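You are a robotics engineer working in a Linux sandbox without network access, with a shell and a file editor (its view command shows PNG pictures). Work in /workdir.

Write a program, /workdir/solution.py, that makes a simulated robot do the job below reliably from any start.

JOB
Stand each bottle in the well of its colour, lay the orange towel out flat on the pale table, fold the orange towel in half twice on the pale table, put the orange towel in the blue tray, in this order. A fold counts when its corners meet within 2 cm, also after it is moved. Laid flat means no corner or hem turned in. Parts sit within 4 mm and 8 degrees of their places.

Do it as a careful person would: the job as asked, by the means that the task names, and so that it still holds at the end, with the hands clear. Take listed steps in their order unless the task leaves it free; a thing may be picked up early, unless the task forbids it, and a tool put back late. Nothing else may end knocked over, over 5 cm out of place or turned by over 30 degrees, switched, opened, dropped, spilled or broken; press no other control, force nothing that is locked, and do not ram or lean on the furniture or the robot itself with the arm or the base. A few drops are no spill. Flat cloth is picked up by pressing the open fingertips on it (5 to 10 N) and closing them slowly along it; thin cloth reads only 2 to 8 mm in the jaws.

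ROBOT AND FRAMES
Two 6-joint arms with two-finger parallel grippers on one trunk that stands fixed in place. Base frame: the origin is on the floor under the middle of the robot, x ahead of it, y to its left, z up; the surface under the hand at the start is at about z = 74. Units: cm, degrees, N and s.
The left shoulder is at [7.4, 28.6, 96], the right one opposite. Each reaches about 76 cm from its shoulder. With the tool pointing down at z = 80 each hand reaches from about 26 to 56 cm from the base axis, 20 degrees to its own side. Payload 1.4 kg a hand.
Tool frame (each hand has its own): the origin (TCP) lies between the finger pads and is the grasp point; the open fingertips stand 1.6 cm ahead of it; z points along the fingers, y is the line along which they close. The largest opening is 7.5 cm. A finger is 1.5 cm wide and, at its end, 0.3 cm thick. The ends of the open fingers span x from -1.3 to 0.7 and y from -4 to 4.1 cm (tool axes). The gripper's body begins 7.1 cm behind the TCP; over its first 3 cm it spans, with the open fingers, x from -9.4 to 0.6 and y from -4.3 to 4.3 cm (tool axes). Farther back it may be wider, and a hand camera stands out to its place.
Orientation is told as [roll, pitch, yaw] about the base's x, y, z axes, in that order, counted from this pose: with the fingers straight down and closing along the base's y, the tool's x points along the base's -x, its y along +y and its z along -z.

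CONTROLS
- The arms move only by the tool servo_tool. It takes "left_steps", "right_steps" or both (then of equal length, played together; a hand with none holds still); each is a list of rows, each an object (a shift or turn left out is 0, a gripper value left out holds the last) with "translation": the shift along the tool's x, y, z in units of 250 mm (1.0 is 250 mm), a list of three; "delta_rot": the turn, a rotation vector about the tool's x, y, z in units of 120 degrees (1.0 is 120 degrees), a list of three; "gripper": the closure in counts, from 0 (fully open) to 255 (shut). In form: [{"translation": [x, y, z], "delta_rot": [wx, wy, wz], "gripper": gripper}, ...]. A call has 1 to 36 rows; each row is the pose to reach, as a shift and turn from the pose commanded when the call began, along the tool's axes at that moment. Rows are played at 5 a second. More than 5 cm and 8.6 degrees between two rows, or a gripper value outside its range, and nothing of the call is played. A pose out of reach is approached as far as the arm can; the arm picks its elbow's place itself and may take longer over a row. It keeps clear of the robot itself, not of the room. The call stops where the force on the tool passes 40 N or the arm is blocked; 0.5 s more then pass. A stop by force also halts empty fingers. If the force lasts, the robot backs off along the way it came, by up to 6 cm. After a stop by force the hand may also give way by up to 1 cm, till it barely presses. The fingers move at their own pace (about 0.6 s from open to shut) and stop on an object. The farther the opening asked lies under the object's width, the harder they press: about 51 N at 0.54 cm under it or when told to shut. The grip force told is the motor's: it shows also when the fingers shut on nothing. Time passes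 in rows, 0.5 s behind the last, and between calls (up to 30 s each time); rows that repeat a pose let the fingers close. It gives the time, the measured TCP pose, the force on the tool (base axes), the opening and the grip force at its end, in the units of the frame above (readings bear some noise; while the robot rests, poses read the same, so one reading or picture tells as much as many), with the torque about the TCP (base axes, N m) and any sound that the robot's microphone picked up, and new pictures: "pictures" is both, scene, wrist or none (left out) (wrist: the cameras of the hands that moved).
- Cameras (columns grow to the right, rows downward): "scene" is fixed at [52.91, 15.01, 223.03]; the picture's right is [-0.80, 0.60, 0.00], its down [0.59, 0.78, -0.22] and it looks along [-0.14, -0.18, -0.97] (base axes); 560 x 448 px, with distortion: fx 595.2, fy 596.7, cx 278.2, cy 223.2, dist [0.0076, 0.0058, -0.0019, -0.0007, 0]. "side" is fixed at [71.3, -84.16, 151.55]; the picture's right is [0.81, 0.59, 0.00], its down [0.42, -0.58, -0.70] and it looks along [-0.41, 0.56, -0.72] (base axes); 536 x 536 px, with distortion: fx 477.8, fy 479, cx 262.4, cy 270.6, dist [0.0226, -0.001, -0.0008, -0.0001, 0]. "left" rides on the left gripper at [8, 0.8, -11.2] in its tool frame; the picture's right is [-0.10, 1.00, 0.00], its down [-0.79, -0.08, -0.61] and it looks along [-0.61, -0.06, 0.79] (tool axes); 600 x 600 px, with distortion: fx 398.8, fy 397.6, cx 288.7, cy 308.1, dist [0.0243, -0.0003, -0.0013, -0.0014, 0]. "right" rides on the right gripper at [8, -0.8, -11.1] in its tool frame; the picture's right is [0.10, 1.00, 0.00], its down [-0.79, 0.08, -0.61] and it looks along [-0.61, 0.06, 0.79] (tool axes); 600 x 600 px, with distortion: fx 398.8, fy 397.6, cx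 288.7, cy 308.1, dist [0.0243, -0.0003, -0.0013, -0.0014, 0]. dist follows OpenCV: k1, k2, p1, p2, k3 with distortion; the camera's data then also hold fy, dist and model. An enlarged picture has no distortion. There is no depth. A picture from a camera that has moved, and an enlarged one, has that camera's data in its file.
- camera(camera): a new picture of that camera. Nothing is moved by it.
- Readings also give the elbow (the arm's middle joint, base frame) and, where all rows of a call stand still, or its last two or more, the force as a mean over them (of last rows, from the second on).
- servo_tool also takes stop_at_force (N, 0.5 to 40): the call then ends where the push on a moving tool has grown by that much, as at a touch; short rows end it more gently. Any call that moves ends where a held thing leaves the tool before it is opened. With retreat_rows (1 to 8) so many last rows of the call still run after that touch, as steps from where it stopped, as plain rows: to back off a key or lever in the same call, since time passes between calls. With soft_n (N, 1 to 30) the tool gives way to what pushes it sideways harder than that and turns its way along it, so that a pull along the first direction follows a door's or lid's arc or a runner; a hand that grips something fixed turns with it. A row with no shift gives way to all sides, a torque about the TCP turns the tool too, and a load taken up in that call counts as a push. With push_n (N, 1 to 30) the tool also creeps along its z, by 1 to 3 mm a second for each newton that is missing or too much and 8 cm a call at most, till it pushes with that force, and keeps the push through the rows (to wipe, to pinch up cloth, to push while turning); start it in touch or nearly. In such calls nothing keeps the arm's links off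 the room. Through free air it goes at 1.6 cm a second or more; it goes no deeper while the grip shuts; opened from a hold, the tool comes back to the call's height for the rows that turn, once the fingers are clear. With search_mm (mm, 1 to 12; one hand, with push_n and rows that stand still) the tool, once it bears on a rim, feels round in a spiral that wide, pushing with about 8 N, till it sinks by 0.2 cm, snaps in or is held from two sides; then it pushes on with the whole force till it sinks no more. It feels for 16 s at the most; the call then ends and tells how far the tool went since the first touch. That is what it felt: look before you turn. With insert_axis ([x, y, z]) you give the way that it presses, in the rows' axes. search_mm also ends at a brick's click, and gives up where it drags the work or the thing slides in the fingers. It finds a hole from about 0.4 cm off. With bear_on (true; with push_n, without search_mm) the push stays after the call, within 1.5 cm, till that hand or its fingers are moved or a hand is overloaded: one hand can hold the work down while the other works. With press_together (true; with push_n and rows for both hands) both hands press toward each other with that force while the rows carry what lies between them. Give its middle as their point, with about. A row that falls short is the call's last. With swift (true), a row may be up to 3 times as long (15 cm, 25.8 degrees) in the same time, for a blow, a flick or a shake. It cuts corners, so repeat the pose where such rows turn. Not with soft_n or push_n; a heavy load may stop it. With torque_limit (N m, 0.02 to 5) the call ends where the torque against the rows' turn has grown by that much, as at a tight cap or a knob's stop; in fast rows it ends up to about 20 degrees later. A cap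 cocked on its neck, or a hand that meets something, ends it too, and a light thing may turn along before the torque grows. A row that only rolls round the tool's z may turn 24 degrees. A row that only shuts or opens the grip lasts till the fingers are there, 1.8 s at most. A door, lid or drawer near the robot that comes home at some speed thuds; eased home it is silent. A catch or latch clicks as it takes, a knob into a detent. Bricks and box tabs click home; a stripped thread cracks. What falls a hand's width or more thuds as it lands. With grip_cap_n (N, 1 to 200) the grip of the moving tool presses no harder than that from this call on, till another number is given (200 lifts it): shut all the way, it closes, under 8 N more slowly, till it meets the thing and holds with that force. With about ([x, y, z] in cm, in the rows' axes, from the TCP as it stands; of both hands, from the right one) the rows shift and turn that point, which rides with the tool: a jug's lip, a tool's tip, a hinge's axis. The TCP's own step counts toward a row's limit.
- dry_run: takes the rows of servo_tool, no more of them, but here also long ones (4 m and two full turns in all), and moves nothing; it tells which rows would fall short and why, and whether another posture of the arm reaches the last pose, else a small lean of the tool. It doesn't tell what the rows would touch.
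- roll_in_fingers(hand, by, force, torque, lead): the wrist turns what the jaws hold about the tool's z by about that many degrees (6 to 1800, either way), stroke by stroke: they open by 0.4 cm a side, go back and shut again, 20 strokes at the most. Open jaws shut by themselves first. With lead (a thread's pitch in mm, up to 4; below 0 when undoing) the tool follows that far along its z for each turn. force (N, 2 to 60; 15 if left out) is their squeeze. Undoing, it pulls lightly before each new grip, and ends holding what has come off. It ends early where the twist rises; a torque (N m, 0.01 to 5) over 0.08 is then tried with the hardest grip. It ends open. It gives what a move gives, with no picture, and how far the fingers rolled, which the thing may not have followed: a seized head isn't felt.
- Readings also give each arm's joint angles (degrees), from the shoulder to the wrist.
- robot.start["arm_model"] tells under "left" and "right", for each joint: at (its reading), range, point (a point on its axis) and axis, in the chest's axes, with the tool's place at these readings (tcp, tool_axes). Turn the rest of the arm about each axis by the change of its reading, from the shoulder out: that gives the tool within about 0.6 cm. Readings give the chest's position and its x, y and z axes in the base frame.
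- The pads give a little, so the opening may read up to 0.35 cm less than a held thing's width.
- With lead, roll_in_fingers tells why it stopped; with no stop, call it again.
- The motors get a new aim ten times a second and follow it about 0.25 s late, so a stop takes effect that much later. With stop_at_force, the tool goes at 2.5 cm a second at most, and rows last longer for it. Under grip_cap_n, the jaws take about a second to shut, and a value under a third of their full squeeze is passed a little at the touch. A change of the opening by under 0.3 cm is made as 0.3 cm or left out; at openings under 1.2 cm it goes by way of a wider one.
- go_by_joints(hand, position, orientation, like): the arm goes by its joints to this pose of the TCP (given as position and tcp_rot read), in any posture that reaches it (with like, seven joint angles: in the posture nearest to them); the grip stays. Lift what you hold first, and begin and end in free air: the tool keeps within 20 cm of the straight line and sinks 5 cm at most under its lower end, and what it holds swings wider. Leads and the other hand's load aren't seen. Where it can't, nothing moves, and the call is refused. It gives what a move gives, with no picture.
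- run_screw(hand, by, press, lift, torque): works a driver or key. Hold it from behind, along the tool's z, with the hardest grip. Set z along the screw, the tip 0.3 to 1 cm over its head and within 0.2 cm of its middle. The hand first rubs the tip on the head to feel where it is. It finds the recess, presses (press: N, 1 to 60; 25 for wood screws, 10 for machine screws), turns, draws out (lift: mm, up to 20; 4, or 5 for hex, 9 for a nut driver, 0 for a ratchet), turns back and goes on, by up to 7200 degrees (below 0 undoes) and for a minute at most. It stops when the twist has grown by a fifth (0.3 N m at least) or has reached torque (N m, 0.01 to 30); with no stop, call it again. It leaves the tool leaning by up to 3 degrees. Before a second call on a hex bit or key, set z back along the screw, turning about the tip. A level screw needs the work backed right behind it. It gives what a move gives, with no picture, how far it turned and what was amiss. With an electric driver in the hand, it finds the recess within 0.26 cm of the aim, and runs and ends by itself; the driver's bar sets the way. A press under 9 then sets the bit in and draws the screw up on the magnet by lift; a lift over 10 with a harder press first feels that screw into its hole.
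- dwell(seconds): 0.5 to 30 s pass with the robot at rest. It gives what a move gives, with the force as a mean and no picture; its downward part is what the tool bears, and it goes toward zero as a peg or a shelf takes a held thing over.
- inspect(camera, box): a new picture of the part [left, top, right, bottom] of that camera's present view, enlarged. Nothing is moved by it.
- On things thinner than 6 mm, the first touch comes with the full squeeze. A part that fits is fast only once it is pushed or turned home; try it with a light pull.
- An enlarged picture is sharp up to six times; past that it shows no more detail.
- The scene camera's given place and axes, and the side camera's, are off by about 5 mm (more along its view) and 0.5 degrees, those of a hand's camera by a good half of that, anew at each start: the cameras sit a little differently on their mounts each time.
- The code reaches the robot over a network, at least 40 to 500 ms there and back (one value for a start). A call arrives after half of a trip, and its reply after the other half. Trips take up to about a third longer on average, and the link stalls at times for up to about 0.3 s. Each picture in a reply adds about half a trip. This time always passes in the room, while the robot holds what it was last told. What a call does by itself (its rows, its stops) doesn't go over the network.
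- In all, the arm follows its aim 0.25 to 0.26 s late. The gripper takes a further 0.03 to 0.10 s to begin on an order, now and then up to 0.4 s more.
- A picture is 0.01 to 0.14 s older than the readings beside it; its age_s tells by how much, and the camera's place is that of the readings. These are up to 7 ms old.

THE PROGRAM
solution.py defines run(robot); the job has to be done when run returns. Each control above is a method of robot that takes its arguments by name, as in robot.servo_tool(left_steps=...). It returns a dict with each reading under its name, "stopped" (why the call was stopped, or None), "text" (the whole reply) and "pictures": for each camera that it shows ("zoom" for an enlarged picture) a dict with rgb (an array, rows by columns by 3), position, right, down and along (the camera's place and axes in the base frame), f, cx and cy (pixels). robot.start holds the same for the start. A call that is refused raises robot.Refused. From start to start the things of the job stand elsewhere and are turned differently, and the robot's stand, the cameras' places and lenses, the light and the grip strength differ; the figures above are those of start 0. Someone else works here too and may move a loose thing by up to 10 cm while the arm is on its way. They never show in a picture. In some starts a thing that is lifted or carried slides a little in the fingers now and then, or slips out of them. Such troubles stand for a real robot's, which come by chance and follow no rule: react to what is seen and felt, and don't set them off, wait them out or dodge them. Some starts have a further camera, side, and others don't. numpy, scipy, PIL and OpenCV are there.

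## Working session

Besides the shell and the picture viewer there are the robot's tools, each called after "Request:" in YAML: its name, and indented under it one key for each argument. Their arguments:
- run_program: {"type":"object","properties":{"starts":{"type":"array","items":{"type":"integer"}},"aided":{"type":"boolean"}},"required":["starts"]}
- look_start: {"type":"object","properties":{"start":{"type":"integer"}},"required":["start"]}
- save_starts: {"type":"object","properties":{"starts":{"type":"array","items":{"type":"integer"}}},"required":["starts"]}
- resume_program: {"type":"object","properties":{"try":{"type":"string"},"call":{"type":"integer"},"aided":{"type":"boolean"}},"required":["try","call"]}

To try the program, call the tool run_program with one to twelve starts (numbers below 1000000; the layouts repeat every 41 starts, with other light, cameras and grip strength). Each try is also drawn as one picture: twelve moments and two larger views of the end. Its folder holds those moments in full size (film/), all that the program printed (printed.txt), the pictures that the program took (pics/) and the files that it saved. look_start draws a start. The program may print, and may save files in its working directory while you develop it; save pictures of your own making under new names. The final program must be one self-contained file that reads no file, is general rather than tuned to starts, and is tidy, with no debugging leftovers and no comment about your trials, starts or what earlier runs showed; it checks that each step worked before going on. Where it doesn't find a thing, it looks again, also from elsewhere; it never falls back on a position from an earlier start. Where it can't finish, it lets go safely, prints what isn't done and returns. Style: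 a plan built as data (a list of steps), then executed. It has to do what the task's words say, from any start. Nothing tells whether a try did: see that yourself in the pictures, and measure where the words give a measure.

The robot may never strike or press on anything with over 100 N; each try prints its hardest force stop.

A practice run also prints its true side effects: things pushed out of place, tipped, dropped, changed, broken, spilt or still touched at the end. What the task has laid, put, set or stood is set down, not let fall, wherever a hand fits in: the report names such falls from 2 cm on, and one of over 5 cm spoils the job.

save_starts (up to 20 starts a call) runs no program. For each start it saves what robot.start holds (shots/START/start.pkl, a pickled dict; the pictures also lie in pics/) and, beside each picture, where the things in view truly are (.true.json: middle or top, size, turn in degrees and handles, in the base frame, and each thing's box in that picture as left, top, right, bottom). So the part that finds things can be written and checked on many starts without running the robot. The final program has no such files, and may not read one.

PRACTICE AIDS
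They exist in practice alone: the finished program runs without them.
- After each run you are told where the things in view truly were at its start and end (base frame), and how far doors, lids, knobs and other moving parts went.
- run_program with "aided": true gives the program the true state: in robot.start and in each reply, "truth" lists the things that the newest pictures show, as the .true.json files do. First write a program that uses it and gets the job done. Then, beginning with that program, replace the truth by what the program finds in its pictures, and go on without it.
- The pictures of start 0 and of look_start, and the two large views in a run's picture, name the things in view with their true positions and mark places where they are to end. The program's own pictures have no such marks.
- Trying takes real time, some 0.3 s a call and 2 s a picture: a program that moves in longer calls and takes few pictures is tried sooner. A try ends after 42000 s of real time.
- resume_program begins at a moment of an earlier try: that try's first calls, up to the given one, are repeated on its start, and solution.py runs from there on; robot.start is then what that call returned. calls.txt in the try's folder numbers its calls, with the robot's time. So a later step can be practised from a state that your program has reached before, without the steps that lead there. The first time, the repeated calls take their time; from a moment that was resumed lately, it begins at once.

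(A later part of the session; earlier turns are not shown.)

```bash
cd /workdir; grep -n "" runs/063_start4/calls.txt | sed -n 66,72p | cut -c1-300; python3 - <<'E'
import sys,os;sys.path.insert(0,'/workdir/dev');os.chdir('/tmp')
from v import *
from sol import *
V=views('063_start4')
for v in V:
    if 64<v.n<90:
        p=Pose(*v.tools['right']);q=inverse('right',p);print(v.n,v.name,p.p,q,clearance('right',stacked([p]),[],7.5), skeleton('right',q))
E
grep -h "would meet" runs/06[13]*/log.txt | sed 's/.*\[\"//' | sed 's/row [0-9]*//g; s/short by.*//' | sort | uniq -c; grep -l "robot's body" runs/06[13]*/log.txt; sed -n '/^JOINT_RANGE/,/^class Arm/p' src/p1_base.py | head -120
```

```text
66:66 118.5 s servo_tool
67:67 118.5 s camera
68:68 120.2 s servo_tool
69:69 121.0 s servo_tool
70:70 121.8 s servo_tool
71:71 122.7 s servo_tool
72:72 123.5 s servo_tool
67 right [ 32.28 -21.08  95.64] [-12.08 -14.1  140.49  30.34  69.73  65.11] [9.29] (array([  1.67, -29.07, 121.6 ]), array([ 24.43, -33.94, 111.9 ]), array([ 32.95, -35.77, 107.59]), Pose(p=array([ 32.28, -21.08,  95.64]), R=array([[-0.12, -0.94,  0.33],
       [-0.3 ,  0.35,  0.89],
       [-0.95,  0.  , -0.32]])))
      1 [108 224s]    mv l tip [ 37.48  -4.52 132.09] err [ 1.44 -5.72  8.82] 30.62 F [-0.2 -0.3  2.3] w 0.46   ['right hand out of reach, approached as far as the arm can:  (: the arm would meet the other arm; 
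      1 [108 224s]    mv r tip [ 37.4  -27.78 115.19] err [ 1.3   2.14 -8.79] 153.29 F [ 0.2  0.6 -1. ] w 0.18   ['right hand out of reach, approached as far as the arm can:  (: the arm would meet the other arm; 
      1 [109 224s]    mv l tip [ 37.46  -4.18 131.64] err [ 1.42 -5.4   8.37] 29.08 F [ 0.2 -2.2  5.2] w 0.46   ['right hand out of reach, approached as far as the arm can:  (: the arm would meet the other arm; 
      1 [109 224s]    mv r tip [ 37.35 -27.76 115.25] err [ 1.25  2.16 -8.72] 151.51 F [1.8 2.  0.7] w 0.18   ['right hand out of reach, approached as far as the arm can:  (: the arm would meet the other arm; 
      1 [110 226s]    mv l tip [ 37.3   -3.86 131.25] err [ 1.26 -5.11  7.98] 27.49 F [ 1.4 -1.8  3.5] w 0.46   ['right hand out of reach, approached as far as the arm can:  (: the arm would meet the other arm; 
      1 [110 226s]    mv r tip [ 37.31 -27.83 115.38] err [ 1.22  2.1  -8.59] 149.06 F [-0.5 -1.2 -2.2] w 0.18   ['right hand out of reach, approached as far as the arm can:  (: the arm would meet the other arm; 
      1 [138 279s]    mv l tip [ 40.96  -3.23 116.1 ] err [  3.14  -1.07 -14.32] 113.52 F [-0.5 -4.2  3.2] w 0.23   ['left hand out of reach, approached as far as the arm can:  (: the arm would meet the other arm; 
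      1 [138 279s]    mv r tip [ 38.36 -13.61 137.78] err [ 2.15 10.9   7.47] 55.72 F [ 0.5  4.6 -0.5] w 0.85   ['left hand out of reach, approached as far as the arm can:  (: the arm would meet the other arm; 
      1 [139 280s]    mv l tip [ 40.83  -3.17 116.26] err [  3.03  -1.01 -14.15] 111.12 F [-0.7 -2.8  0.5] w 0.23   ['left hand out of reach, approached as far as the arm can:  (: the arm would meet the other arm; 
      1 [139 280s]    mv r tip [ 38.26 -14.14 137.84] err [ 2.05 10.39  7.52] 54.12 F [ 1.1  2.2 -1.3] w 0.83   ['left hand out of reach, approached as far as the arm can:  (: the arm would meet the other arm; 
      1 [140 281s]    mv l tip [ 40.79  -3.21 116.33] err [  2.99  -1.05 -14.08] 109.37 F [-0.9 -4.1  2.9] w 0.23   ['left hand out of reach, approached as far as the arm can:  (: the arm would meet the other arm; 
      1 [140 281s]    mv r tip [ 38.22 -14.37 137.68] err [ 2.02 10.17  7.36] 53.19 F [ 0.6  2.  -3.6] w 0.83   ['left hand out of reach, approached as far as the arm can:  (: the arm would meet the other arm; 
     19 right hand out of reach, approached as far as the arm can:  (: the arm would meet the robot's body; 
runs/061_start14/log.txt
runs/063_start4/log.txt
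JOINT_RANGE = np.array([[-140, 140], [-88, 118], [20, 175], [-88, 88], [-88, 88], [-118, 118]])
# The wrist follows only while it is bent by no more than this beyond the elbow.
WRIST_OVER_ELBOW = 39.0
TRAVEL_Z = 88.0

Pose = namedtuple("Pose", "p R")


class Trouble(Exception):
    """An attempt did not go as planned."""


# ---------------------------------------------------------------- geometry

def turn(axes, degrees):
    return Rotation.from_euler(axes, degrees, degrees=True).as_matrix()


def turn_by(vector):
    turns = Rotation.from_rotvec(np.reshape(vector, (-1, 3)), degrees=True)
    return turns.as_matrix().reshape(*np.shape(vector), 3)


def turn_vector(matrix):
    return Rotation.from_matrix(matrix).as_rotvec(degrees=True)


def norm(v):
    return np.linalg.norm(v, axis=-1)


def unit(v):
    return np.asarray(v, float) / np.maximum(norm(v), 1e-9)[..., None]


def heading(degrees):
    a = np.radians(degrees)
    return np.stack([np.cos(a), np.sin(a), 0 * a], -1)


def bearing(v):
    return np.degrees(np.arctan2(v[..., 1], v[..., 0]))


def wrapped(degrees):
    return (degrees + 180) % 360 - 180


def at_height(p, z):
    p = np.asarray(p, float)
    return np.stack([p[..., 0], p[..., 1], 0 * p[..., 0] + z], -1)


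def attitude(yaw, lean=0.0, side=0.0):
    """Axes of a tool turned by yaw, whose fingers lean toward yaw and to the left of that."""
    yaw, lean, side = np.broadcast_arrays(yaw, lean, side)
    return (turn_by(yaw[..., None] * UP) @ turn_by(np.stack([side, -lean, 0 * yaw], -1))
            @ FINGERS_DOWN)


def yaw_of(R):
    M = R @ FINGERS_DOWN
    return np.degrees(np.arctan2(M[..., 1, 0] - M[..., 0, 1], M[..., 0, 0] + M[..., 1, 1]))


def combinations(*values):
    return np.array(list(itertools.product(*values)), float).T


def tip_pose(tip, R):
    return Pose(np.asarray(tip, float) - R @ FINGERTIP, R)


def frame(origin, facing):
    return Pose(np.asarray(origin, float), turn("z", facing))


def shifted(pose, by):
    return Pose(pose.p + by, pose.R)


def placed(pose, points):
    return pose.p + np.asarray(points, float) @ pose.R.T


def chosen(poses, index):
    return Pose(poses.p[index], poses.R[index])


def stacked(poses):
    return Pose(*map(np.array, zip(*poses)))


def local(pose, points):
    return (points - pose.p) @ pose.R


def circle(radius, z=0.0, count=24):
    return radius * heading(np.arange(count) * 360 / count) + z * UP


def rectangle(length, width):
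    return np.array([[1, 1, 0], [-1, 1, 0], [-1, -1, 0], [1, -1, 0]]) * [length / 2, width / 2, 0]


# ---------------------------------------------------------------- arm model

def shoulder(hand):
    return np.array([6.0, 30.0 * HANDS[hand], 96.0])


def skeleton(hand, q):
    """The elbow, the forearm's end, the wrist's motor and the tool's pose at joint angles q."""
    pitch = q[..., 1] + q[..., 2] + q[..., 3] - 180
    out = heading(q[..., 0])

    def link(length, degrees):
        a = np.radians(degrees)[..., None]
        return length * (np.sin(a) * out + np.cos(a) * UP)
```

```bash
cd /workdir; sed -n '/^def skeleton/,/^class Arm/p' src/p1_base.py; python3 - <<'E'
import sys,os;sys.path.insert(0,'/workdir/dev');os.chdir('/tmp')
from v import *
from sol import *
v=[v for v in views('063_start4') if v.n==67][0];a=Pose(*v.tools['right'])
pt=np.array([31.85,-6.22,90.43]);g=Pose(pt-15*heading(30)+4*UP,attitude(30,59))
for p in [a]+swing('right',a,g,6):
    q=inverse('right',p);c,r=arm_balls('right',stacked([p]),hand_balls(7.5))
    near=c[0,:-7]-shoulder('right');out=[]
    for link in (c[0,-1]-shoulder('right'),-10*UP):
        sh=np.clip(near@link/(link@link),0,1);out.append((norm(near-sh[:,None]*link)-ARM_RADIUS-r[:-7]).min())
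    print(placed(p,FINGERTIP),q,np.array(out),np.array([(box_distance(b,c)-r).min() for b in OWN_BODY]))
E
grep -m3 "robot's body" runs/061_start14/log.txt | cut -c1-260
```

```text
def skeleton(hand, q):
    """The elbow, the forearm's end, the wrist's motor and the tool's pose at joint angles q."""
    pitch = q[..., 1] + q[..., 2] + q[..., 3] - 180
    out = heading(q[..., 0])

    def link(length, degrees):
        a = np.radians(degrees)[..., None]
        return length * (np.sin(a) * out + np.cos(a) * UP)

    elbow = shoulder(hand) + 2 * out + link(UPPER_ARM, q[..., 1])
    end = elbow + link(FOREARM, q[..., 1] + q[..., 2] - FOREARM_BEND)
    wrist = end - link(WRIST_LINK, pitch)
    R = (turn_by(q[..., :1] * UP) @ turn_by(np.multiply.outer(pitch, [0, 1, 0]))
         @ turn_by(q[..., 4:5] * [1, 0, 0]) @ turn_by(q[..., 5:] * UP) @ FINGERS_DOWN)
    return elbow, end, wrist + link(6.3, pitch + 90), Pose(wrist - R @ WRIST, R)


def forward(hand, q):
    return skeleton(hand, np.asarray(q, float))[3]


def inverse(hand, pose):
    """Joint angles for a pose; one that is too far away gives a straight elbow."""
    w = pose.p + pose.R @ WRIST - shoulder(hand)
    swing = bearing(w)
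    M = turn_by(-swing[..., None] * UP) @ pose.R @ FINGERS_DOWN
    pitch = np.arctan2(M[..., 0, 2], M[..., 2, 2])
    tilt = -np.arcsin(np.clip(M[..., 1, 2], -1, 1))
    roll = np.arctan2(M[..., 1, 0], M[..., 1, 1])
    r = norm(w[..., :2]) + WRIST_LINK * np.sin(pitch) - 2
    z = w[..., 2] + WRIST_LINK * np.cos(pitch)
    cosine = (r * r + z * z - UPPER_ARM ** 2 - FOREARM ** 2) / (2 * UPPER_ARM * FOREARM)
    bend = np.arccos(np.clip(cosine, -1, 1))
    lift = np.arctan2(r, z) - np.arctan2(FOREARM * np.sin(bend), UPPER_ARM + FOREARM * np.cos(bend))
    bend = bend + np.radians(FOREARM_BEND)
    return np.degrees(np.stack(
        [np.radians(swing), lift, bend, np.pi + pitch - lift - bend, tilt, roll], -1))


def joint_slack(q):
    """Degrees left before the first joint comes to its end; below 0 is out of reach."""
    return np.minimum(np.minimum(q - JOINT_RANGE[:, 0], JOINT_RANGE[:, 1] - q).min(-1),
                      WRIST_OVER_ELBOW + q[..., 2] - q[..., 3])


def joint_errors(q, errors):
    """True minus read joint angles: six zero offsets, and the sag of four joints."""
    lift, fore, pitch, tilt = np.radians(
        [q[..., 1], q[..., 1] + q[..., 2] - FOREARM_BEND, q[..., 1:4].sum(-1) - 180, q[..., 4]])
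    lever = np.sin(fore) - 0.35 * np.sin(pitch)
    load = np.stack([0 * lift, (np.sin(lift) + lever) / 2, lever, -np.sin(pitch),
                     -np.sin(tilt) * np.cos(pitch), 0 * lift], -1)
    return errors[:6] + load * np.r_[0, errors[6:10], 0]


# Six joint offsets, four sags, and the shift and turn of the hand camera on its mount.
USUAL_ERRORS = np.r_[np.zeros(6), 0, 0.45, 0.55, 0.13, np.zeros(6)]
ERROR_SPREAD = np.r_[1.2, 0.7, 0.9, 2, 2, 2, [0.25] * 4, [0.22] * 3, [0.25] * 3]


class Arm:
[ 32.82 -19.63  95.23] [-12.08 -14.1  140.49  30.34  69.73  65.11] [14.91 14.8 ] [ 9.29 20.53 64.99]
[ 29.12 -16.62  92.51] [  2.68 -21.28 143.4   30.34  51.71  49.51] [10.69 10.38] [ 6.85 21.56 60.59]
[ 25.94 -15.23  90.88] [ 17.43 -28.46 146.3   30.34  33.68  33.92] [6.23 6.14] [ 6.23 22.38 56.92]
[ 23.61 -14.64  90.29] [ 32.19 -35.64 149.21  30.34  15.66  18.33] [2.32 2.3 ] [ 4.97 19.94 54.24]
[ 22.04 -14.23  90.64] [ 46.95 -42.82 152.12  30.34  -2.37   2.73] [-0.21 -0.23] [ 4.26 17.62 52.54]
[ 20.97 -13.7   91.8 ] [ 61.7  -50.   155.03  30.34 -20.39 -12.86] [-0.05 -0.24] [ 4.95 14.32 51.56]
[ 20.09 -13.01  93.69] [ 76.46 -57.18 157.94  30.34 -38.41 -28.46] [2.28 1.82] [ 4.64 11.29 51.21]
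[78 143s]    mv r tip [ 22.62 -14.67  89.86] err [ 4.07 -1.15 -0.73] 19.63 F [ 1.7 -0.4  0.8] w 7.5   ["right hand out of reach, approached as far as the arm can: row 7 (row 7: the arm would meet the robot's body; short by 1.0 cm and 3.0 degrees)"]
```

```bash
cd /workdir; python3 dev/s2.py 8 240 063_start22:86:110 063_start25:107:120 063_start5:97:139; for x in "22:89:103" "25:107:118"; do IFS=: read s a b <<< "$x"; awk -v a=$a -v b=$b '{n=substr($1,2)+0} n>=a&&n<=b' runs/063_start$s/log.txt | grep -v "TOWEL\|confirm" | sed 's/np.float64//g; s/array//g; s/{.push_n.*//' | cut -c1-200 | tail -22; done
```

```text
24
[97 183s]    mv r tip [ 33.32 -26.99  77.45] err [ 0.51 -0.02 -0.16] 0.6 F [ 1.1 -0.6 -1.2] w 0.34   
[99 183s]       TRUE [ 35.4 -27.3  79.4  33.9  -3.2  77.5  58.9   2.8  74.8  55.2 -24.9  74.8] top 79.4 open 0.72 gaps03,12,01,23 [19.94 25.71 24.15 27.95]
[99 183s]   carry [('l', ([33.84, -2.53, 83.  ]), ([0., 0., 0.])), ('r', ([ 34.1 , -27.98,  83.  ]), ([0., 0., 0.]))] 0.08
[99 183s]   carry [('l', ([ 37.84,  -2.49, 102.  ]), ([-15., -15.,   0.])), ('r', ([ 38.1 , -27.94, 102.  ]), ([ -0., -15.,   0.]))] 0.41
[100 186s]    mv l tip [ 37.92  -2.99 101.85] err [ 0.09 -0.5  -0.14] 1.06 F [-2.9  3.3 -3.2] w 0.42   
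[100 186s]    mv r tip [ 38.1  -27.58 101.97] err [ 0.03  0.37 -0.02] 0.48 F [ 2.1  0.6 -0.8] w 0.32   
[100 186s]   carry [('l', ([ 49.  ,  -1.77, 121.  ]), ([-15., -60., -15.])), ('r', ([ 49.  , -27.23, 121.  ]), ([  0., -45.,   0.]))] 1.15
[100 186s]   carry [('l', ([ 72.5 ,  -1.77, 119.5 ]), ([-30., -90., -30.])), ('r', ([ 72.5 , -27.23, 119.5 ]), ([  0., -75.,   0.]))] 3.06
[101 191s]    mv l tip [ 72.28  -2.11 119.56] err [-0.22 -0.33  0.06] 0.37 F [-3.7  2.  -1.4] w 0.4   
[101 191s]    mv r tip [ 72.42 -27.29 119.06] err [-0.05 -0.06 -0.42] 0.73 F [-4.   0.4 -3.2] w 0.32   
[101 191s]   carry [('l', ([ 72.5 ,  -1.77, 117.3 ]), ([-15., -90., -30.])), ('r', ([ 72.5 , -27.23, 117.3 ]), ([  0., -75.,   0.]))] 2.25
[101 191s]   carry [('l', ([ 69.5 ,  -1.77, 115.3 ]), ([-30., -75., -15.])), ('r', ([ 69.5 , -27.23, 115.3 ]), ([  0., -60.,   0.]))] 1.73
[101 191s]   carry [('l', ([ 65.5 ,  -1.77, 112.5 ]), ([-30., -60., -15.])), ('r', ([ 65.5 , -27.23, 112.5 ]), ([ 15., -45., -15.]))] 1.31
[102 193s]    mv l tip [ 65.38  -2.15 112.69] err [-0.13 -0.37  0.19] 0.66 F [-5.2  3.7 -3.9] w 0.32   
[102 193s]    mv r tip [ 65.51 -27.2  112.43] err [ 0.02  0.03 -0.05] 0.56 F [5.9 1.1 2.1] w 0.32   
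[102 193s]   carry [('l', ([ 53.5 ,  -1.77, 101.  ]), ([-15., -30., -15.])), ('r', ([ 53.5 , -27.23, 101.  ]), ([ 15., -15., -15.]))] 0.86
[102 193s]   carry [('l', ([42.5 , -1.77, 90.  ]), ([-15.,   0.,  -0.])), ('r', ([ 42.5 , -27.23,  90.  ]), ([0., 0., 0.]))] 0.4
[102 193s]   carry [('l', ([29.5 , -1.77, 81.  ]), ([-0., 15., -0.])), ('r', ([ 29.5 , -27.23,  81.  ]), ([0., 0., 0.]))] 0.54
[102 193s]   carry [('l', ([23.5 , -1.77, 75.6 ]), ([-0., 30., 15.])), ('r', ([ 23.5 , -27.23,  75.6 ]), ([15., 15.,  0.]))] 8.69
[103 197s]    mv l tip [44.19 -1.87 91.63] err [19.84  0.2  16.91] 35.93 F [-2.3  2.  -0.7] w 0.0  stopped in row 15 (left hand): the held thing left the tool; the commanded pose is now the measured o
[103 197s]    mv r tip [ 44.22 -27.17  91.44] err [20.52  1.18 16.87] 29.47 F [ 1.   0.8 -0.8] w 0.29  stopped in row 15 (left hand): the held thing left the tool; the commanded pose is now the measur
[103 197s] TROUBLE stopped in row 15 (left hand): the held thing left the tool; the commanded pose is now the measured one
[107 198s]       TRUE [ 58.6 -24.6  75.3  60.3   4.1  76.3  31.8   1.9  74.3  33.8 -27.7  74.4] top 77.4 open 0.72 gaps03,12,01,23 [24.99 28.58 28.75 29.67]
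[107 198s] STEP lay the towel out flat 2
[107 198s] take edge 2.6 {'left': ((58.0), ([-0.03, -0.1 , -0.99])), 'right': ((-50.0), ([ 0.09, -0.06, -0.99]))}
[108 203s]    mv l tip [32.97  1.03 88.94] err [-0.02  0.09  0.04] 0.46 F [-1.9  1.2 -0.9] w 5.83   
[108 203s]    mv r tip [ 35.33 -26.42  88.92] err [0.14 0.07 0.  ] 0.42 F [-0.5  0.   0.7] w 5.83   
[109 204s]    mv l tip [33.02  0.93 79.58] err [0.02 0.   0.04] 0.28 F [-0.2  0.1  1.2] w 5.83   
[109 204s]    mv r tip [ 35.41 -26.59  79.74] err [ 0.22 -0.1   0.2 ] 0.33 F [-0.1 -1.5  1.2] w 5.83   
[112 206s]    mv l tip [33.04  0.85 74.62] err [ 0.05 -0.08  0.08] 0.2 F [-0.8  0.1  3.6] w 5.83   
[112 206s]    mv r tip [ 35.31 -26.65  74.64] err [ 0.11 -0.16  0.1 ] 0.35 F [0.6 0.3 0.7] w 5.83   
[113 210s]    mv l tip [34.73 -0.74 74.54] err [-0.63 -0.    0.06] 1.93 F [-2.7  3.7  9.1] w 0.37 
[114 213s]    mv r tip [ 36.97 -24.87  73.97] err [-0.35 -0.34 -0.48] 1.03 F [-2.2 -2.7  7.4] w 0.47 
[115 214s]    mv l tip [35.29 -0.88 77.42] err [ 0.51 -0.12 -0.64] 0.85 F [-0.4 -0.1 -1.6] w 0.34   
[115 214s]    mv r tip [ 37.39 -24.81  77.11] err [ 0.41  0.06 -0.37] 0.4 F [ 1.   0.7 -2.3] w 0.47   
[117 214s]       TRUE [ 58.3 -24.5  75.3  59.3   4.1  76.3  35.   -1.1  76.9  37.3 -25.   77.8] top 79.4 open 0.68 gaps03,12,01,23 [21.01 24.85 28.62 24.01]
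[117 214s]   carry [('l', ([35.98,  0.48, 83.  ]), ([0., 0., 0.])), ('r', ([ 37.87, -25.37,  83.  ]), ([0., 0., 0.]))] 0.06
[117 214s]   carry [('l', ([ 39.97,   0.77, 102.  ]), ([-15., -15., -15.])), ('r', ([ 41.86, -25.08, 102.  ]), ([ -0., -15.,   0.]))] 0.51
[118 217s]    mv l tip [ 39.93   0.61 102.13] err [-0.04 -0.19  0.14] 0.51 F [-0.2  0.1 -1.8] w 0.0  stopped in row 9 (left hand): the held thing left the tool; the commanded pose is now the measured 
[118 217s]    mv r tip [ 41.62 -24.93 102.02] err [-0.23  0.14  0.02] 0.68 F [-0.1 -0.7 -1.5] w 0.47  stopped in row 9 (left hand): the held thing left the tool; the commanded pose is now the measured
[118 217s] TROUBLE stopped in row 9 (left hand): the held thing left the tool; the commanded pose is now the measured one
```

View /workdir/viz/a.jpg

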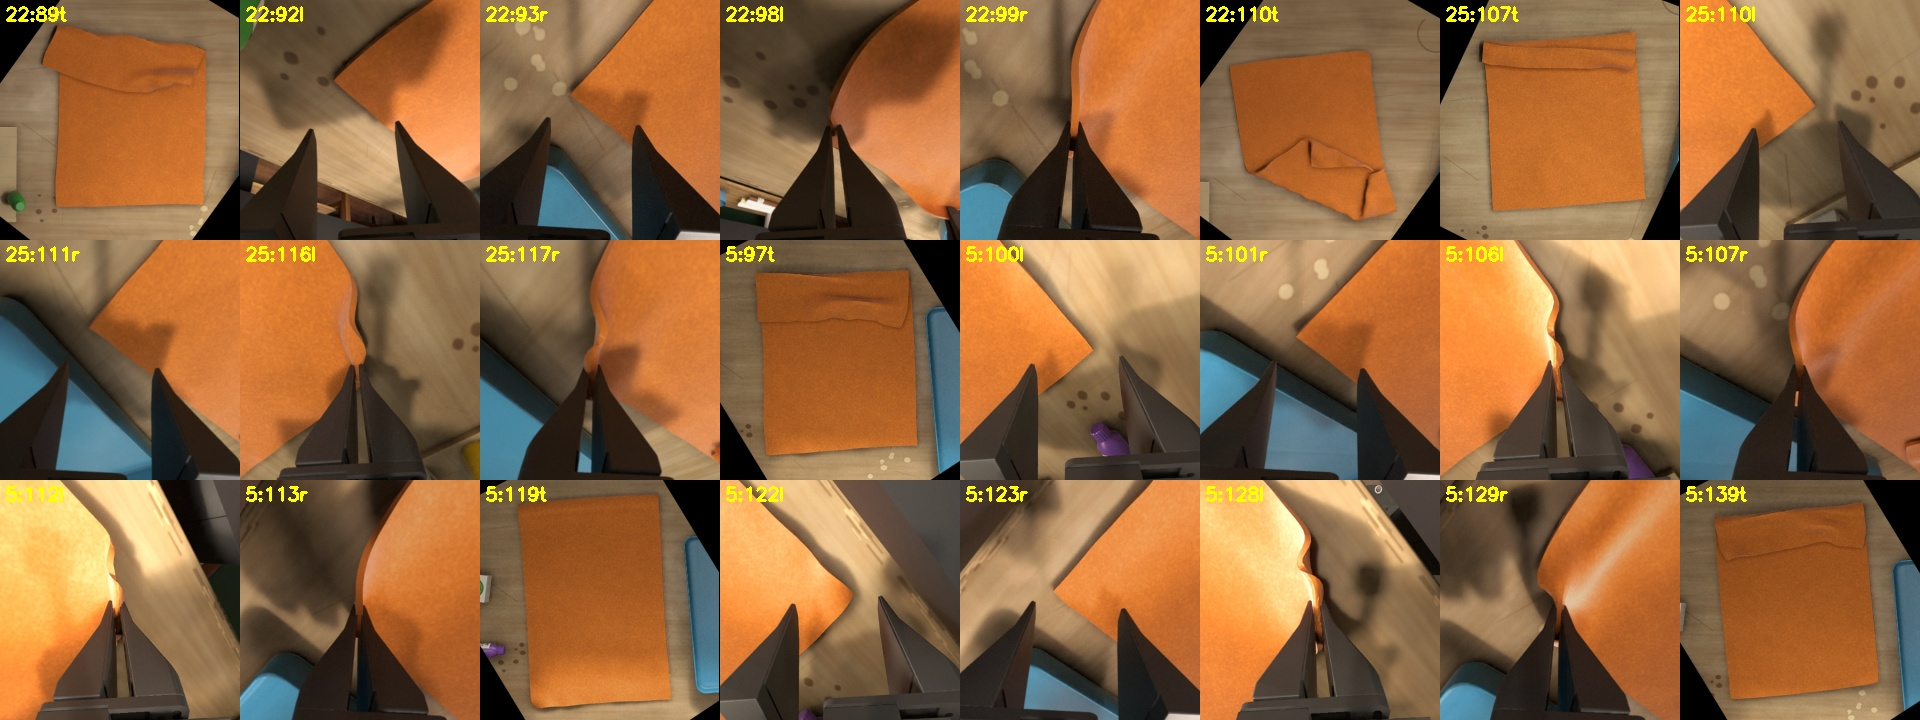

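```bash
cd /workdir; cat > dev/f8.py <<'E'
import sys,re,os,glob,numpy as np
np.set_printoptions(precision=1,suppress=True,linewidth=220)
for d in sorted(sum((glob.glob(f'/workdir/runs/{r}_*') for r in sys.argv[1:]),[])):
    tips={};out=[]
    for l in open(d+'/log.txt'):
        m=re.search(r'mv (.) tip \[(.*?)\]',l)
        if m: tips[m[1]]=np.array(m[2].split(),float)
        if '] caught' in l and 'TRUE' in l:
            c=np.array(re.search(r'TRUE \[(.*?)\]',l)[1].split(),float).reshape(4,3)
            hi,lo=sorted(tips,key=lambda h:-tips[h][2]);D=[np.linalg.norm(c-tips[h],axis=1) for h in (hi,lo)]
            out.append('%s%.0f(%.1f%s)'%(hi,float(l.split()[3]),D[0].min(),'D' if (D[0].argmin()-D[1].argmin())%4==2 else '-'))
        elif '] span' in l: out.append('span%.1f'%float(l.split()[4]))
        elif 'LAID' in l: out.append(l.split()[3][:5].upper())
        elif 'TOWEL area' in l and out and out[-1] in('SHAKE','DRAW_'): out[-1]+=l.split()[4].split('.')[0]
        elif 'STEP fold the towel in half 1' in l: out.append('FLAT@'+l.split()[1][:-1])
        elif 'TROUBLE' in l or 'MISHAP' in l: out.append('!')
    print(os.path.basename(d),*out)
E
python3 dev/f8.py 061 063; python3 dev/x5.py 063_start3,063_start8,063_start11,063_start26,063_start5,063_start22,063_start4,063_start6,063_start21,063_start9,063_start16,063_start25 'STEP lay the towel out flat 1' 0 0 6 300 scene; cat dev/y1.py
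```

```text
061_start0 l31(8.0-) r53(2.0D) r53(2.0D) l33(1.0D) r52(2.4D) r51(2.4D) r50(2.4D)
061_start1 r51(2.7D) span26.4 SHAKE1015 DRAW_1349 FLAT@198s
061_start10 r51(1.6D) r51(1.6D) span26.8 SHAKE1016 DRAW_1346 FLAT@219s
061_start12 r41(5.4D) l52(2.3D) r26(2.4-) r25(2.4-) r24(2.5-) l54(1.2D)
061_start13 r48(0.5D) span26.7 SHAKE1092 ! DRAW_1346 FLAT@212s
061_start14 r45(1.8D) ! r45(1.8D) ! ! r35(15.1D) ! r34(13.9D) l56(2.1D) l55(2.2D)
061_start15 r51(2.9D) ! r50(3.0D) span25.8 SHAKE678 DRAW_1323 l47(0.9D) span25.4 SHAKE1011
061_start17 r28(12.3-) l51(3.7D) r51(2.5D) span27.5 SHAKE989 DRAW_1282
061_start18 r41(5.7D) l52(3.7D) r50(2.5D) span25.0 SHAKE945 DRAW_1323 FLAT@332s
061_start19 r50(2.1D) span26.4 SHAKE1022 DRAW_1346 FLAT@180s
061_start2 r51(2.5D) span26.6 SHAKE1016 DRAW_1345 FLAT@177s
061_start7 r50(3.0D) span25.7 SHAKE1015 DRAW_1347 FLAT@196s
063_start11 r50(1.3D) span25.4 SHAKE1037 DRAW_1347 FLAT@186s
063_start16 r29(11.6D) ! ! l35(10.8D) l34(10.8D)
063_start21 r45(0.9D) l52(0.9D) span24.1 SHAKE372 r41(8.5-)
063_start22 r48(0.3D) span25.7 SHAKE1027 ! ! r44(6.1D)
063_start25 r37(4.3D) l50(1.7D) span24.2 SHAKE952 !
063_start26 r49(3.6D) span26.0 SHAKE946 DRAW_1342 FLAT@214s
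063_start3 r47(1.8D) span25.5 SHAKE1043 DRAW_1341 FLAT@194s
063_start4 r45(1.5D) ! ! ! ! ! ! ! r41(9.1D) l49(3.1D) span23.3 SHAKE703
063_start5 r50(2.7D) span25.6 SHAKE1031 ! DRAW_1290 SHAKE1074
063_start6 r46(1.1D) r45(6.0D) l51(1.5D) span24.6 SHAKE1083 DRAW_1352 FLAT@327s
063_start8 r47(3.0D) span26.6 SHAKE948 DRAW_1336 FLAT@208s
063_start9 r40(5.1D) l50(1.8D) span24.9 SHAKE996 DRAW_1351 FLAT@267s
12
import sys,os,re,glob;sys.path.insert(0,'/workdir/dev');os.chdir('/tmp')
from v import *
from sol import *
I=[];N=[]
for d in sorted(glob.glob('/workdir/runs/061*')):
    r=os.path.basename(d);V=views(r);log=open(d+'/log.txt').read()
    for m in re.finditer(r'\[(\d+) \d+s\] tip (\w+) \[([^\]]+)\] (\S+) (\d\S*)',log):
        n=int(m[1]);p=np.array(m[3].split(),float);S=[v for v in V if v.n<=n and v.name=='scene'][-1]
        o=find_towel(S,lambda p:p[:,0]<0);C=find_corners(o);tip=p-4.3*heading(float(m[4]));c=min(C,key=lambda c:norm((c.point-tip)[:2]))
        nx=re.search(r'(caught|span) (\S+) (\S+)',log[m.end():])
        t=S.truth['orange towel'];tc=np.array(t['own_corners']);dd=norm((tc-c.point)[:,:2]).min()
        print(r,n,m[2],'flaw %.1f angle %.0f off %.1f true %.1f'%(c.flaw,c.angle,norm((c.point-tip)[:2]),dd),nx and nx[0])
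        g=Grid.around(p,11,.06);im=S.from_above(S.rgb,g,75).copy()
        cv2.arrowedLine(im,tuple(g.pixel(p-6.2*heading(float(m[4]))).astype(int).tolist()),tuple(g.pixel(p).astype(int).tolist()),(0,0,255),2)
        I.append(im[::-1,::-1]);N.append(f'{r[9:]}:{n} {c.flaw:.1f} '+(nx[1][0]+(nx[2] if nx[1]=='caught' else nx[3]) if nx else ''))
montage(I,8,'/workdir/viz/a.jpg',N,240)
```

```bash
cd /workdir; diff <(sed -n '/^def take_edge/,/^def corner_pairs/p' src_bak062/p8_towel.py) /dev/null | sed 's/^< //'; sed -n '/^# -* folding and putting/,/^def plan_slide/p' src_bak062/p8_towel.py; sed -n '/^def glance/,/^def fold_towel/p' src_bak062/p8_towel.py; grep -n "def find_far_edge" -A40 src_bak062/p6_towel_see.py; grep -n "def taut_span" -A8 src_bak062/p8_towel.py
```

```text
1,29d0
def take_edge(rig, room, corners, grip, goal, splay):
    """Pinch up the corners of the towel's near edge, to lay them down at the frame goal.

    Gives the hands' yaws to the edge, and where each holds the cloth, counted from its corner.
    """
    line, height = edge_between(*corners), grip.layers * LAYER
    corners, pinches, then = dict(zip(HANDS, corners)), {}, {}
    for hand, side in HANDS.items():
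        anchor = corners[hand] + line.R @ [grip.depth, -2.7 * side, height]
        pinches[hand] = Pinch(anchor, bearing(line.R[:, 0]) - side * grip.splay, grip.opening, grip.tilt)
        end = Pose(placed(goal, local(line, anchor) + 3 * UP),
                   goal.R @ turn("z", side * (splay + grip.splay)))
        then[hand] = joined(end, inverted(Pose(anchor, line.R)))
    cost, poses = plan_pinches(rig, pinches, room.obstacles(), 6, then)
    dbg("take edge", cost, {h: (yaw_of(p.R).round(), p.R[:, 2]) for h, p in poses.items()})  #dbg
    if np.isinf(cost):
        raise Trouble("the towel's corners are out of reach")
    hover(rig, poses, room.obstacles(), grip.opening)
    for hand in HANDS:
        confirm_towel(rig, room, hand, corners[hand] + (height + 0.8) * UP)
    pinned = pinch_cloth(rig, pinches, poses)
    dbg_hold(rig)  #dbg
    if grip.layers > 1 and min(arm.opening for arm in rig.arms.values()) < 0.42:
        raise Trouble("a layer of the towel was left behind")
    return ({hand: yaw_to_cloth(pinches[hand], poses[hand]) for hand in HANDS},
            {hand: (pinned[hand] - corners[hand]) @ line.R for hand in HANDS})


def corner_pairs(outline):
# ---------------------------------------------------------------- folding and putting away

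WHOLE_LENGTH, WHOLE_WIDTH = (43.5, 46.2), (27.8, 31.6)
HALF_LENGTH, HALF_WIDTH = (20.2, 23.8), (12.5, 16.5)

# The hands rise from the near edge and fall to 2 cm short of their goal, through places (ahead,
# height, share of the splay). There the crease should lie at depths from the far edge. The goal is
# the mirror image of the hold, less short at the left and right end, and aside to the left.
Fold = namedtuple("Fold", "grip rise fall depths short aside gain")
# Lifting the whole towel's edge high draws its far end into reach. Its upper half is laid a little
# to the left, since the second fold will need less cloth for the inner layer than for the outer.
FIRST_FOLD = Fold(SINGLE, [(5, 6, -1), (6, 27, -0.4), (12, 17, 0)],
                  [(-7, 14.5, 0.3), (-2.7, 10, 0.7), (0, 3.3, 1)], (23.15, 22.85), (1.7, 1.0), 1.0, 1.8)
SECOND_FOLD = Fold(DOUBLE, [(6, 6, -1), (10, 8.5, -0.4)],
                   [(-8, 10.5, 0), (-3, 8.5, 0.6), (0, 4.5, 1)], (15.5, 15.5), (0.3, 0.0), 0.0, 0.0)


def plan_slide(rig, obstacles, now, goal, spots):
def glance(rig, near, height):
    """The outline of what lies beyond the frame near, while the hands hold the towel."""
    view = rig.look(placed(near, rectangle(46, TOWEL_WIDTH + 10) + [29, 0, 0]))
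    return find_towel(view, partial(behind_arms, rig), height)


def draw_out(rig, room, lane, yaws, span):
    """Set the hanging towel's free end down far away, and draw the rest back to the robot."""
    over, obstacles = partial(station, yaws, lane), room.obstacles()
    reach = next(ahead for ahead in np.arange(52, 0, -0.5) if all(
        norm((placed(lane, [ahead, side * span / 2, 0]) - shoulder(hand))[:2]) < HIGH_REACH
        for hand, side in HANDS.items()))
    carry(rig, [over(26, 47, span, 0, 60), over(reach, 45.5, span, 0, 60)], obstacles, speed=16, rest=4)
    carry(rig, [over(reach - back, height, span, 0, 60) for back, height in ((0, 43.3), (3, 41.3), (7, 38.5))],
          obstacles, speed=6)
    carry(rig, [over(reach - 19, 27, span, -10, 45), over(max(reach - 30, 11), 16, span, -20, 30),
                over(6.5, 7, span, -SPLAY, 20), over(0.5, 1.6, span, -SPLAY, 15)],
          obstacles + [PLATE_BERTH._replace(rounding=3.8)], speed=11)
    dbg_hold(rig)  #dbg
    let_go(rig, {hand: -lane.R @ heading(-side * SPLAY) for hand, side in HANDS.items()},
           obstacles, (0.7, 1.8))


def flatten_towel(rig, room):
    """Hanging free opens one end of the towel, so it is laid out one way and then the other."""
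    lane, edge = plan_lane(room.obstacles())[1], room.laid != "folded" and open_edge(room.towel)
    room.tries["edge"] += 1
    if edge and room.tries["edge"] == 2:
        slide_towel(rig, room, edge_between(*edge), [0], [6],
                    [((5, aside), (5, -aside)) for aside in (11, 9)])
        survey_towel(rig, room)
        return
    if edge and room.tries["edge"] < 5:
        yaws, span = lift_edge(rig, room, lane, edge)
        lay_out = draw_out if room.laid is shake_out else shake_out
    else:
        unfolding, room.laid = room.laid == "folded", None
        yaws, span = take_short_edge(rig, room, lane, unfolding)
        lay_out = shake_out
    room.laid, room.tries["edge"] = lay_out, 0
    lay_out(rig, room, lane, yaws, span)
    dbg("LAID", lay_out.__name__)  #dbg
    survey_towel(rig, room)


def lies_flat(room):
    sharp = [corner for corner in find_corners(room.towel) if corner.flaw < 8]
    return len(sharp) == 4 and has_size(room, WHOLE_WIDTH, WHOLE_LENGTH, 1.2)


# ---------------------------------------------------------------- folding and putting away

WHOLE_LENGTH, WHOLE_WIDTH = (43.5, 46.2), (27.8, 31.6)
HALF_LENGTH, HALF_WIDTH = (20.2, 23.8), (12.5, 16.5)

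# The hands rise from the near edge and fall to 2 cm short of their goal, through places (ahead,
# height, share of the splay). There the crease should lie at depths from the far edge. The goal is
# the mirror image of the hold, less short at the left and right end, and aside to the left.
Fold = namedtuple("Fold", "grip rise fall depths short aside gain")
# Lifting the whole towel's edge high draws its far end into reach. Its upper half is laid a little
# to the left, since the second fold will need less cloth for the inner layer than for the outer.
FIRST_FOLD = Fold(SINGLE, [(5, 6, -1), (6, 27, -0.4), (12, 17, 0)],
                  [(-7, 14.5, 0.3), (-2.7, 10, 0.7), (0, 3.3, 1)], (23.15, 22.85), (1.7, 1.0), 1.0, 1.8)
SECOND_FOLD = Fold(DOUBLE, [(6, 6, -1), (10, 8.5, -0.4)],
                   [(-8, 10.5, 0), (-3, 8.5, 0.6), (0, 4.5, 1)], (15.5, 15.5), (0.3, 0.0), 0.0, 0.0)


def plan_slide(rig, obstacles, now, goal, spots):
    """The cost and the hands' ways for sliding the towel by two spots on it."""
    twist = wrapped(bearing(goal.R[:, 0]) - bearing(now.R[:, 0]))
    yaw, lean, later = combinations(range(-180, 180, 15), *[range(-30, 31, 15)] * 2)[..., None]
    shares = np.linspace(0, 1, 7)
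    frames = Pose(now.p + np.minimum(2 * shares[:, None], 1) * (goal.p - now.p),
                  turn("z", shares * twist) @ now.R)
    R = attitude(yaw + shares * twist, lean + shares * (later - lean))
    ways = {hand: tip_pose(frames.p + frames.R @ at_height(spot, 2 * LAYER), R)
            for hand, spot in zip(HANDS, spots)}
    return best_pair(ways, {
        hand: (np.hypot(lean, later)[:, 0] / 30) ** 2
        + awkwardness(rig, hand, way, obstacles, 6.0).max(1)
        + awkwardness(rig, hand, aloft(chosen(way, np.s_[:, 0])), obstacles, 6.0)
        for hand, way in ways.items()})


def slide_towel(rig, room, now, twists, places, holds):
    """Press open fingers on the towel and slide it, with the first of these choices that will do."""
    obstacles = room.obstacles()
    lane = plan_lane(obstacles)[1]
    for twist, ahead, spots in itertools.product(twists, places, holds):
        goal = Pose(placed(lane, [ahead, 0, 0]), lane.R @ turn("z", twist))
        cost, ways = plan_slide(rig, obstacles, now, goal, spots)
        dbg("slide", spots, twist, cost, {h: (yaw_of(w.R)[[0, -1]], w.R[[0, -1], 2, 0]) for h, w in ways.items()})  #dbg
        if np.isfinite(cost):
            break
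    else:
        raise Trouble("the towel cannot be slid from where it lies")
    hover(rig, {hand: chosen(way, 0) for hand, way in ways.items()}, obstacles, 6.0)
    rig.travel({hand: [chosen(way, 0)] for hand, way in ways.items()}, speed=8, loaded=True)
    rig.travel({hand: [chosen(way, k) for k in (0, 0, 0, *range(len(way.p)))]
                for hand, way in ways.items()}, speed=5, push_n=2)
    rig.move({hand: [shifted(arm.aim, 2.5 * UP)] for hand, arm in rig.arms.items()})


def turn_towel(rig, room):
    """Slide the halved towel round, so that its hems lie to the right."""
    sheet = fit_sheet(room.towel)
    facing = bearing(sheet.pose.R[:, 0]) - 90 * (sheet.sides[0] < sheet.sides[1])
    slide_towel(rig, room, frame(sheet.pose.p, facing), (-92, -80), (18.5, 15.5),
                [((-7.5, aside), (7.5, -aside)) for aside in (10.5, 7.5)])
    survey_towel(rig, room, 2 * LAYER)


def take_middle(rig, room, end):
    """Pinch up both ends of the flat towel's middle line; gives the hands' yaws and that line.

    The jaws close a little askew, which sets the far half off to the left: the second fold will
    need less cloth for its inner layer than for its outer one.
    """
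    sheet = fit_sheet(room.towel)
    if norm((placed(sheet.pose, [0, 12.6, 0]) - shoulder("left"))[:2]) > 50:
        slide_towel(rig, room, sheet.pose, [0], [16], [((-back, 10.5), (-back, -10.5)) for back in (13, 9)])
        survey_towel(rig, room)
    corners, opening = fit_sheet(room.towel).corners, OPENING
    ends = corners[[3, 2]] + 22.6 * unit(corners[:2] - corners[[3, 2]])
    line, width = edge_between(*ends), norm(ends[0] - ends[1])
    way = bearing(line.R[:, 0]) - SKEW
    pinches = {hand: Pinch(placed(line, [0, side * (width / 2 - 2), LAYER]) + opening / 2 * heading(way),
                           way, opening, 0, 0) for hand, side in HANDS.items()}
    cost, poses = plan_pinches(rig, pinches, room.obstacles(), 0.5,
                               dict.fromkeys(HANDS, joined(end, inverted(line))))
    dbg("take middle", cost, line.p, {h: (yaw_of(p.R).round(), p.R[:, 2]) for h, p in poses.items()})  #dbg
    if np.isinf(cost):
        raise Trouble("the towel's middle is out of reach")
    hover(rig, poses, room.obstacles(), opening)
    for hand, point in zip(HANDS, ends):
        confirm_towel(rig, room, hand, point + 1.4 * UP)
        descend(rig, hand, shifted(poses[hand], UP), 0.15)
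    pinned = pinch_cloth(rig, pinches, {hand: shifted(arm.aim, -UP) for hand, arm in rig.arms.items()}, True)
    dbg("pinned", {h: local(line, p) for h, p in pinned.items()}); dbg_hold(rig, True)  #dbg
    return {hand: yaw_to_cloth(pinches[hand], poses[hand]) for hand in HANDS}, line


OPENING, SKEW, LEAN = 5.0, 11.0, (67, 45)


def halve_towel(rig, room):
    """Lift the towel by its middle till the halves hang together, and draw them back to the robot.

    The hands lean so far that the bend under them makes up for the bend at the table.
    """
    obstacles = room.obstacles()
    lane = plan_lane(obstacles)[1]
    yaws, line = take_middle(rig, room, Pose(placed(lane, [10, 0, 2]), lane.R @ turn("y", -30)))
    over, span, room.laid = partial(station, yaws), hand_span(rig) + 0.4, "folded"
    carry(rig, [over(line, 0, 12, span, 0, 20), over(line, 0, 23.5, span, 0, 30, 20),
                over(lane, 39, 23, span, 0, 30, LEAN)], obstacles, 9, speed=12, rest=4)
    dbg_side(rig)  #dbg
    for speed, path in ((6, [(37, 21.8, LEAN), (24, 15.3, LEAN)]), (12, [(16, 7, 40), (10, 2, 25)])):
        carry(rig, [over(lane, ahead, height, span, 0, 30, lean) for ahead, height, lean in path],
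              obstacles, 9, speed=speed)
        dbg_side(rig)  #dbg
    let_go(rig, dict.fromkeys(HANDS, -lane.R[:, 0]), obstacles)
    survey_towel(rig, room, 2 * LAYER)


def nudge(rig, room, hand, anchor, way, by):
    """Draw the top layer a little way toward an anchor, by a pinch that is only begun."""
    pinch, obstacles = Pinch(anchor, way, 7.0, 0.0), room.obstacles()
    cost, poses = plan_pinches(rig, {hand: pinch}, obstacles, 5)
    dbg("nudge", hand, anchor, way, by, cost)  #dbg
    if np.isinf(cost):
        raise Trouble("the towel's top layer is out of reach")
    hover(rig, poses, obstacles, pinch.opening)
    rig.go(hand, *(shifted(poses[hand], z * UP) for z in (2.5, 1, 0)), loaded=True)
    gather(rig, {hand: pinch}, poses, pinch.opening - by)
    if PICS: rig.hand_view(hand); dbg("     ", *_true_towel())  #dbg
    rig.go(hand, Pose(rig.arms[hand].pose.p + 4 * UP, poses[hand].R), speed=8)
    if PICS: rig.hand_view(hand); dbg("     ", *_true_towel())  #dbg


def fold_towel(rig, room, fold):
90:def find_far_edge(outline, near, width):
91-    """The frame of the edge that stays on the table while the one at near is lifted."""
92-    points = outline.points[outline.sure]
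93-    points = points[local(near, points)[:, 0] > 12]
94-    if len(points) < 40:
95-        raise Trouble("the towel's far edge is not in sight")
96-    guess = Pose(placed(near, [np.percentile(local(near, points)[:, 0], 85), 0, 0]), near.R)
97-    points = points[local(guess, points)[:, 0] > -9]
98-    spread = np.array([5, 2, 0, 0, 0, 8])
99-
100-    def misses(values):
101-        seen = local(moved(guess, values * spread), points)
102-        return np.r_[np.maximum(seen[:, 0], abs(seen[:, 1]) - width / 2) / 0.3, values]
103-
104-    return moved(guess, spread * least_squares(misses, np.zeros(6), loss="soft_l1").x)
105-
106-
107-def find_crease(outline, far, width, depths):
108-    """How much farther than depths a crease lies from the far edge, at its left and right end."""
109-    x, y = local(far, outline.points[outline.sure])[:, :2].T
110-    behind = -x - np.interp(-y, [-width / 2, width / 2], depths)
111-    along = (abs(behind) < 3) & (abs(y) < width / 2 - 2)
112-    if along.sum() < 16:
113-        return np.zeros(2)
114-
115-    def misses(line):
116-        return np.r_[(line[0] + line[1] * y - behind)[along] / 0.3, line[1] / 0.01]
117-
118-    middle, slope = least_squares(misses, [0, 0], loss="soft_l1").x
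119-    dbg("crease", along.sum(), middle + slope * width * np.array([0.5, -0.5]))  #dbg
120-    return middle + slope * width * np.array([0.4, -0.4])
121-
122-
370:def taut_span(width, holds, grip):
371-    return width + holds["left"][1] - holds["right"][1] + 0.3 + 0.03 * grip.splay
372-
373-
374-def lift_edge(rig, room, lane, corners):
375-    """Lift the towel by the corners of its near edge; gives the hands' yaws and span."""
376-    yaws, holds = take_edge(rig, room, corners, SINGLE, lane, -SPLAY)
377-    over, span = partial(station, yaws, edge_between(*corners)), taut_span(TOWEL_WIDTH, holds, SINGLE)
378-    carry(rig, [over(4, 9, span, -SPLAY, 30), over(8, 28, span, -SPLAY / 2, 45)], room.obstacles(), speed=16)
```

```bash
cd /workdir
python3 dev/s2.py 8 250 061_start7:140:154 061_start10:152:166 061_start13:155:169 061_start19:142:156 061_start2:152:166 061_start1:143:157;  python3 dev/f7.py 061_start{7,10,13,19,2} | grep -v "spine\|scoop\|lay\|STEP" | awk '/^061/{n=0} n++<7'
```

```text
42
061_start7
   before [ 26.4 -24.4   0.9] [ 24.9 -24.2   0.3] [ 54.4 -22.5   1.0] [ 55.8 -21.8   1.1]
[140 279s] [ 29.6 -23.4   3.4] rel [-0.1  0.3 -0.6] [23.3  0.4 -2.4] [24.9  1.2 -2.3]
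[143 282s] [ 34.8 -23.2   8.9] rel [ 0.2  0.2 -0.5] [18.1  0.3 -7.9] [19.7  1.0 -7.8]
[148 288s] [ 50.7 -21.7   3.8] rel [-0.1  0.3 -0.4] [ 2.6 -1.3 -2.8] [ 4.2 -0.6 -2.7]
[154 300s] [ 55.2 -23.1   2.0] rel [-2.1  2.2  0.5] [-1.8 -0.1 -1.5] [-0.3  0.8 -1.2]
[161 312s] [ 55.6 -23.1   2.0] rel [-2.0  2.1  0.3] [-1.8 -0.1 -1.5] [-0.3  0.8 -1.2]
061_start10
   before [ 25.8 -22.9   0.4] [ 26.1 -24.1   0.4] [ 55.4 -22.8   0.3] [ 55.8 -24.0   0.5]
[152 299s] [ 30.4 -21.3   3.0] rel [ 0.2 -1.4  0.4] [24.2 -1.7 -2.7] [24.6 -3.0 -2.5]
[155 301s] [ 36.1 -21.4   8.1] rel [ 0.1 -1.4  0.4] [18.5 -1.6 -7.8] [18.9 -2.9 -7.6]
[160 306s] [ 51.0 -21.3   2.9] rel [-0.2 -1.4  0.4] [ 3.8 -1.7 -2.6] [ 4.2 -2.9 -2.4]
[166 316s] [ 55.3 -22.7   2.6] rel [ 1.3 -1.4  0.1] [-0.5 -0.3 -2.3] [ 0.0 -1.5 -1.9]
061_start13
   before [ 27.2 -23.6   1.8] [ 27.0 -23.9   0.3] [ 56.6 -22.5   0.3] [ 56.4 -23.1   1.0]
[155 291s] [ 31.9 -22.2   4.9] rel [ 0.1 -0.3 -1.5] [24.0 -0.5 -4.6] [23.9 -1.1 -3.8]
[158 294s] [ 37.3 -21.7  10.3] rel [-0.5 -0.3 -1.5] [ 18.6  -1.0 -10.0] [18.5 -1.6 -9.2]
[163 298s] [ 51.7 -21.9   4.4] rel [-0.3  0.0 -1.6] [ 4.7 -1.0 -4.1] [ 4.5 -1.7 -3.4]
[169 309s] [ 58.2 -23.4   2.1] rel [-2.2  0.5  0.5] [-1.8  0.4 -1.8] [-2.0 -0.2 -1.3]
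061_start19
   before [ 27.0 -16.6   0.9] [ 25.3 -16.5   0.3] [ 54.6 -15.4   0.3] [ 56.3 -14.2   1.2]
[142 252s] [ 29.9 -14.8   6.4] rel [ 0.1 -0.6 -3.1] [24.3 -0.8 -6.1] [26.0  0.5 -5.2]
[145 254s] [ 33.6 -14.1  11.6] rel [ 1.7 -1.0 -2.6] [ 20.7  -1.5 -11.3] [ 22.3  -0.2 -10.4]
[150 258s] [ 51.2 -13.4   6.1] rel [ 0.6 -0.3 -3.2] [ 3.8 -2.0 -5.8] [ 5.4 -0.7 -5.0]
[156 269s] [ 57.3 -14.2   1.3] rel [-1.3  0.6  1.5] [-2.2 -1.2 -1.0] [-0.6  0.0 -0.5]
[163 279s] [ 57.5 -14.3   1.3] rel [-1.4  0.4  1.5] [-2.2 -1.3 -1.0] [-0.6  0.0 -0.6]
061_start2
   before [ 28.1 -26.5   0.8] [ 26.4 -25.7   0.3] [ 55.9 -27.1   0.5] [ 57.8 -26.2   0.7]
[152 270s] [ 31.5 -24.8   7.0] rel [ 0.2  0.2 -3.7] [23.5 -2.5 -6.3] [24.8 -1.9 -6.1]
[155 272s] [ 37.8 -26.1  11.6] rel [-1.1  0.9 -3.4] [ 17.2  -1.2 -10.9] [ 18.5  -0.6 -10.7]
[160 276s] [ 52.1 -25.9   6.4] rel [-0.5  1.2 -3.4] [ 2.8 -1.6 -5.6] [ 4.1 -1.1 -5.5]
[166 286s] [ 56.8 -27.4   1.4] rel [-0.8  1.4  1.3] [-1.8 -0.1 -0.8] [-0.5  0.4 -0.6]
[176 298s] [ 56.8 -27.5   1.4] rel [-0.8  1.5  1.3] [-1.8 -0.1 -0.8] [-0.5  0.5 -0.6]
```

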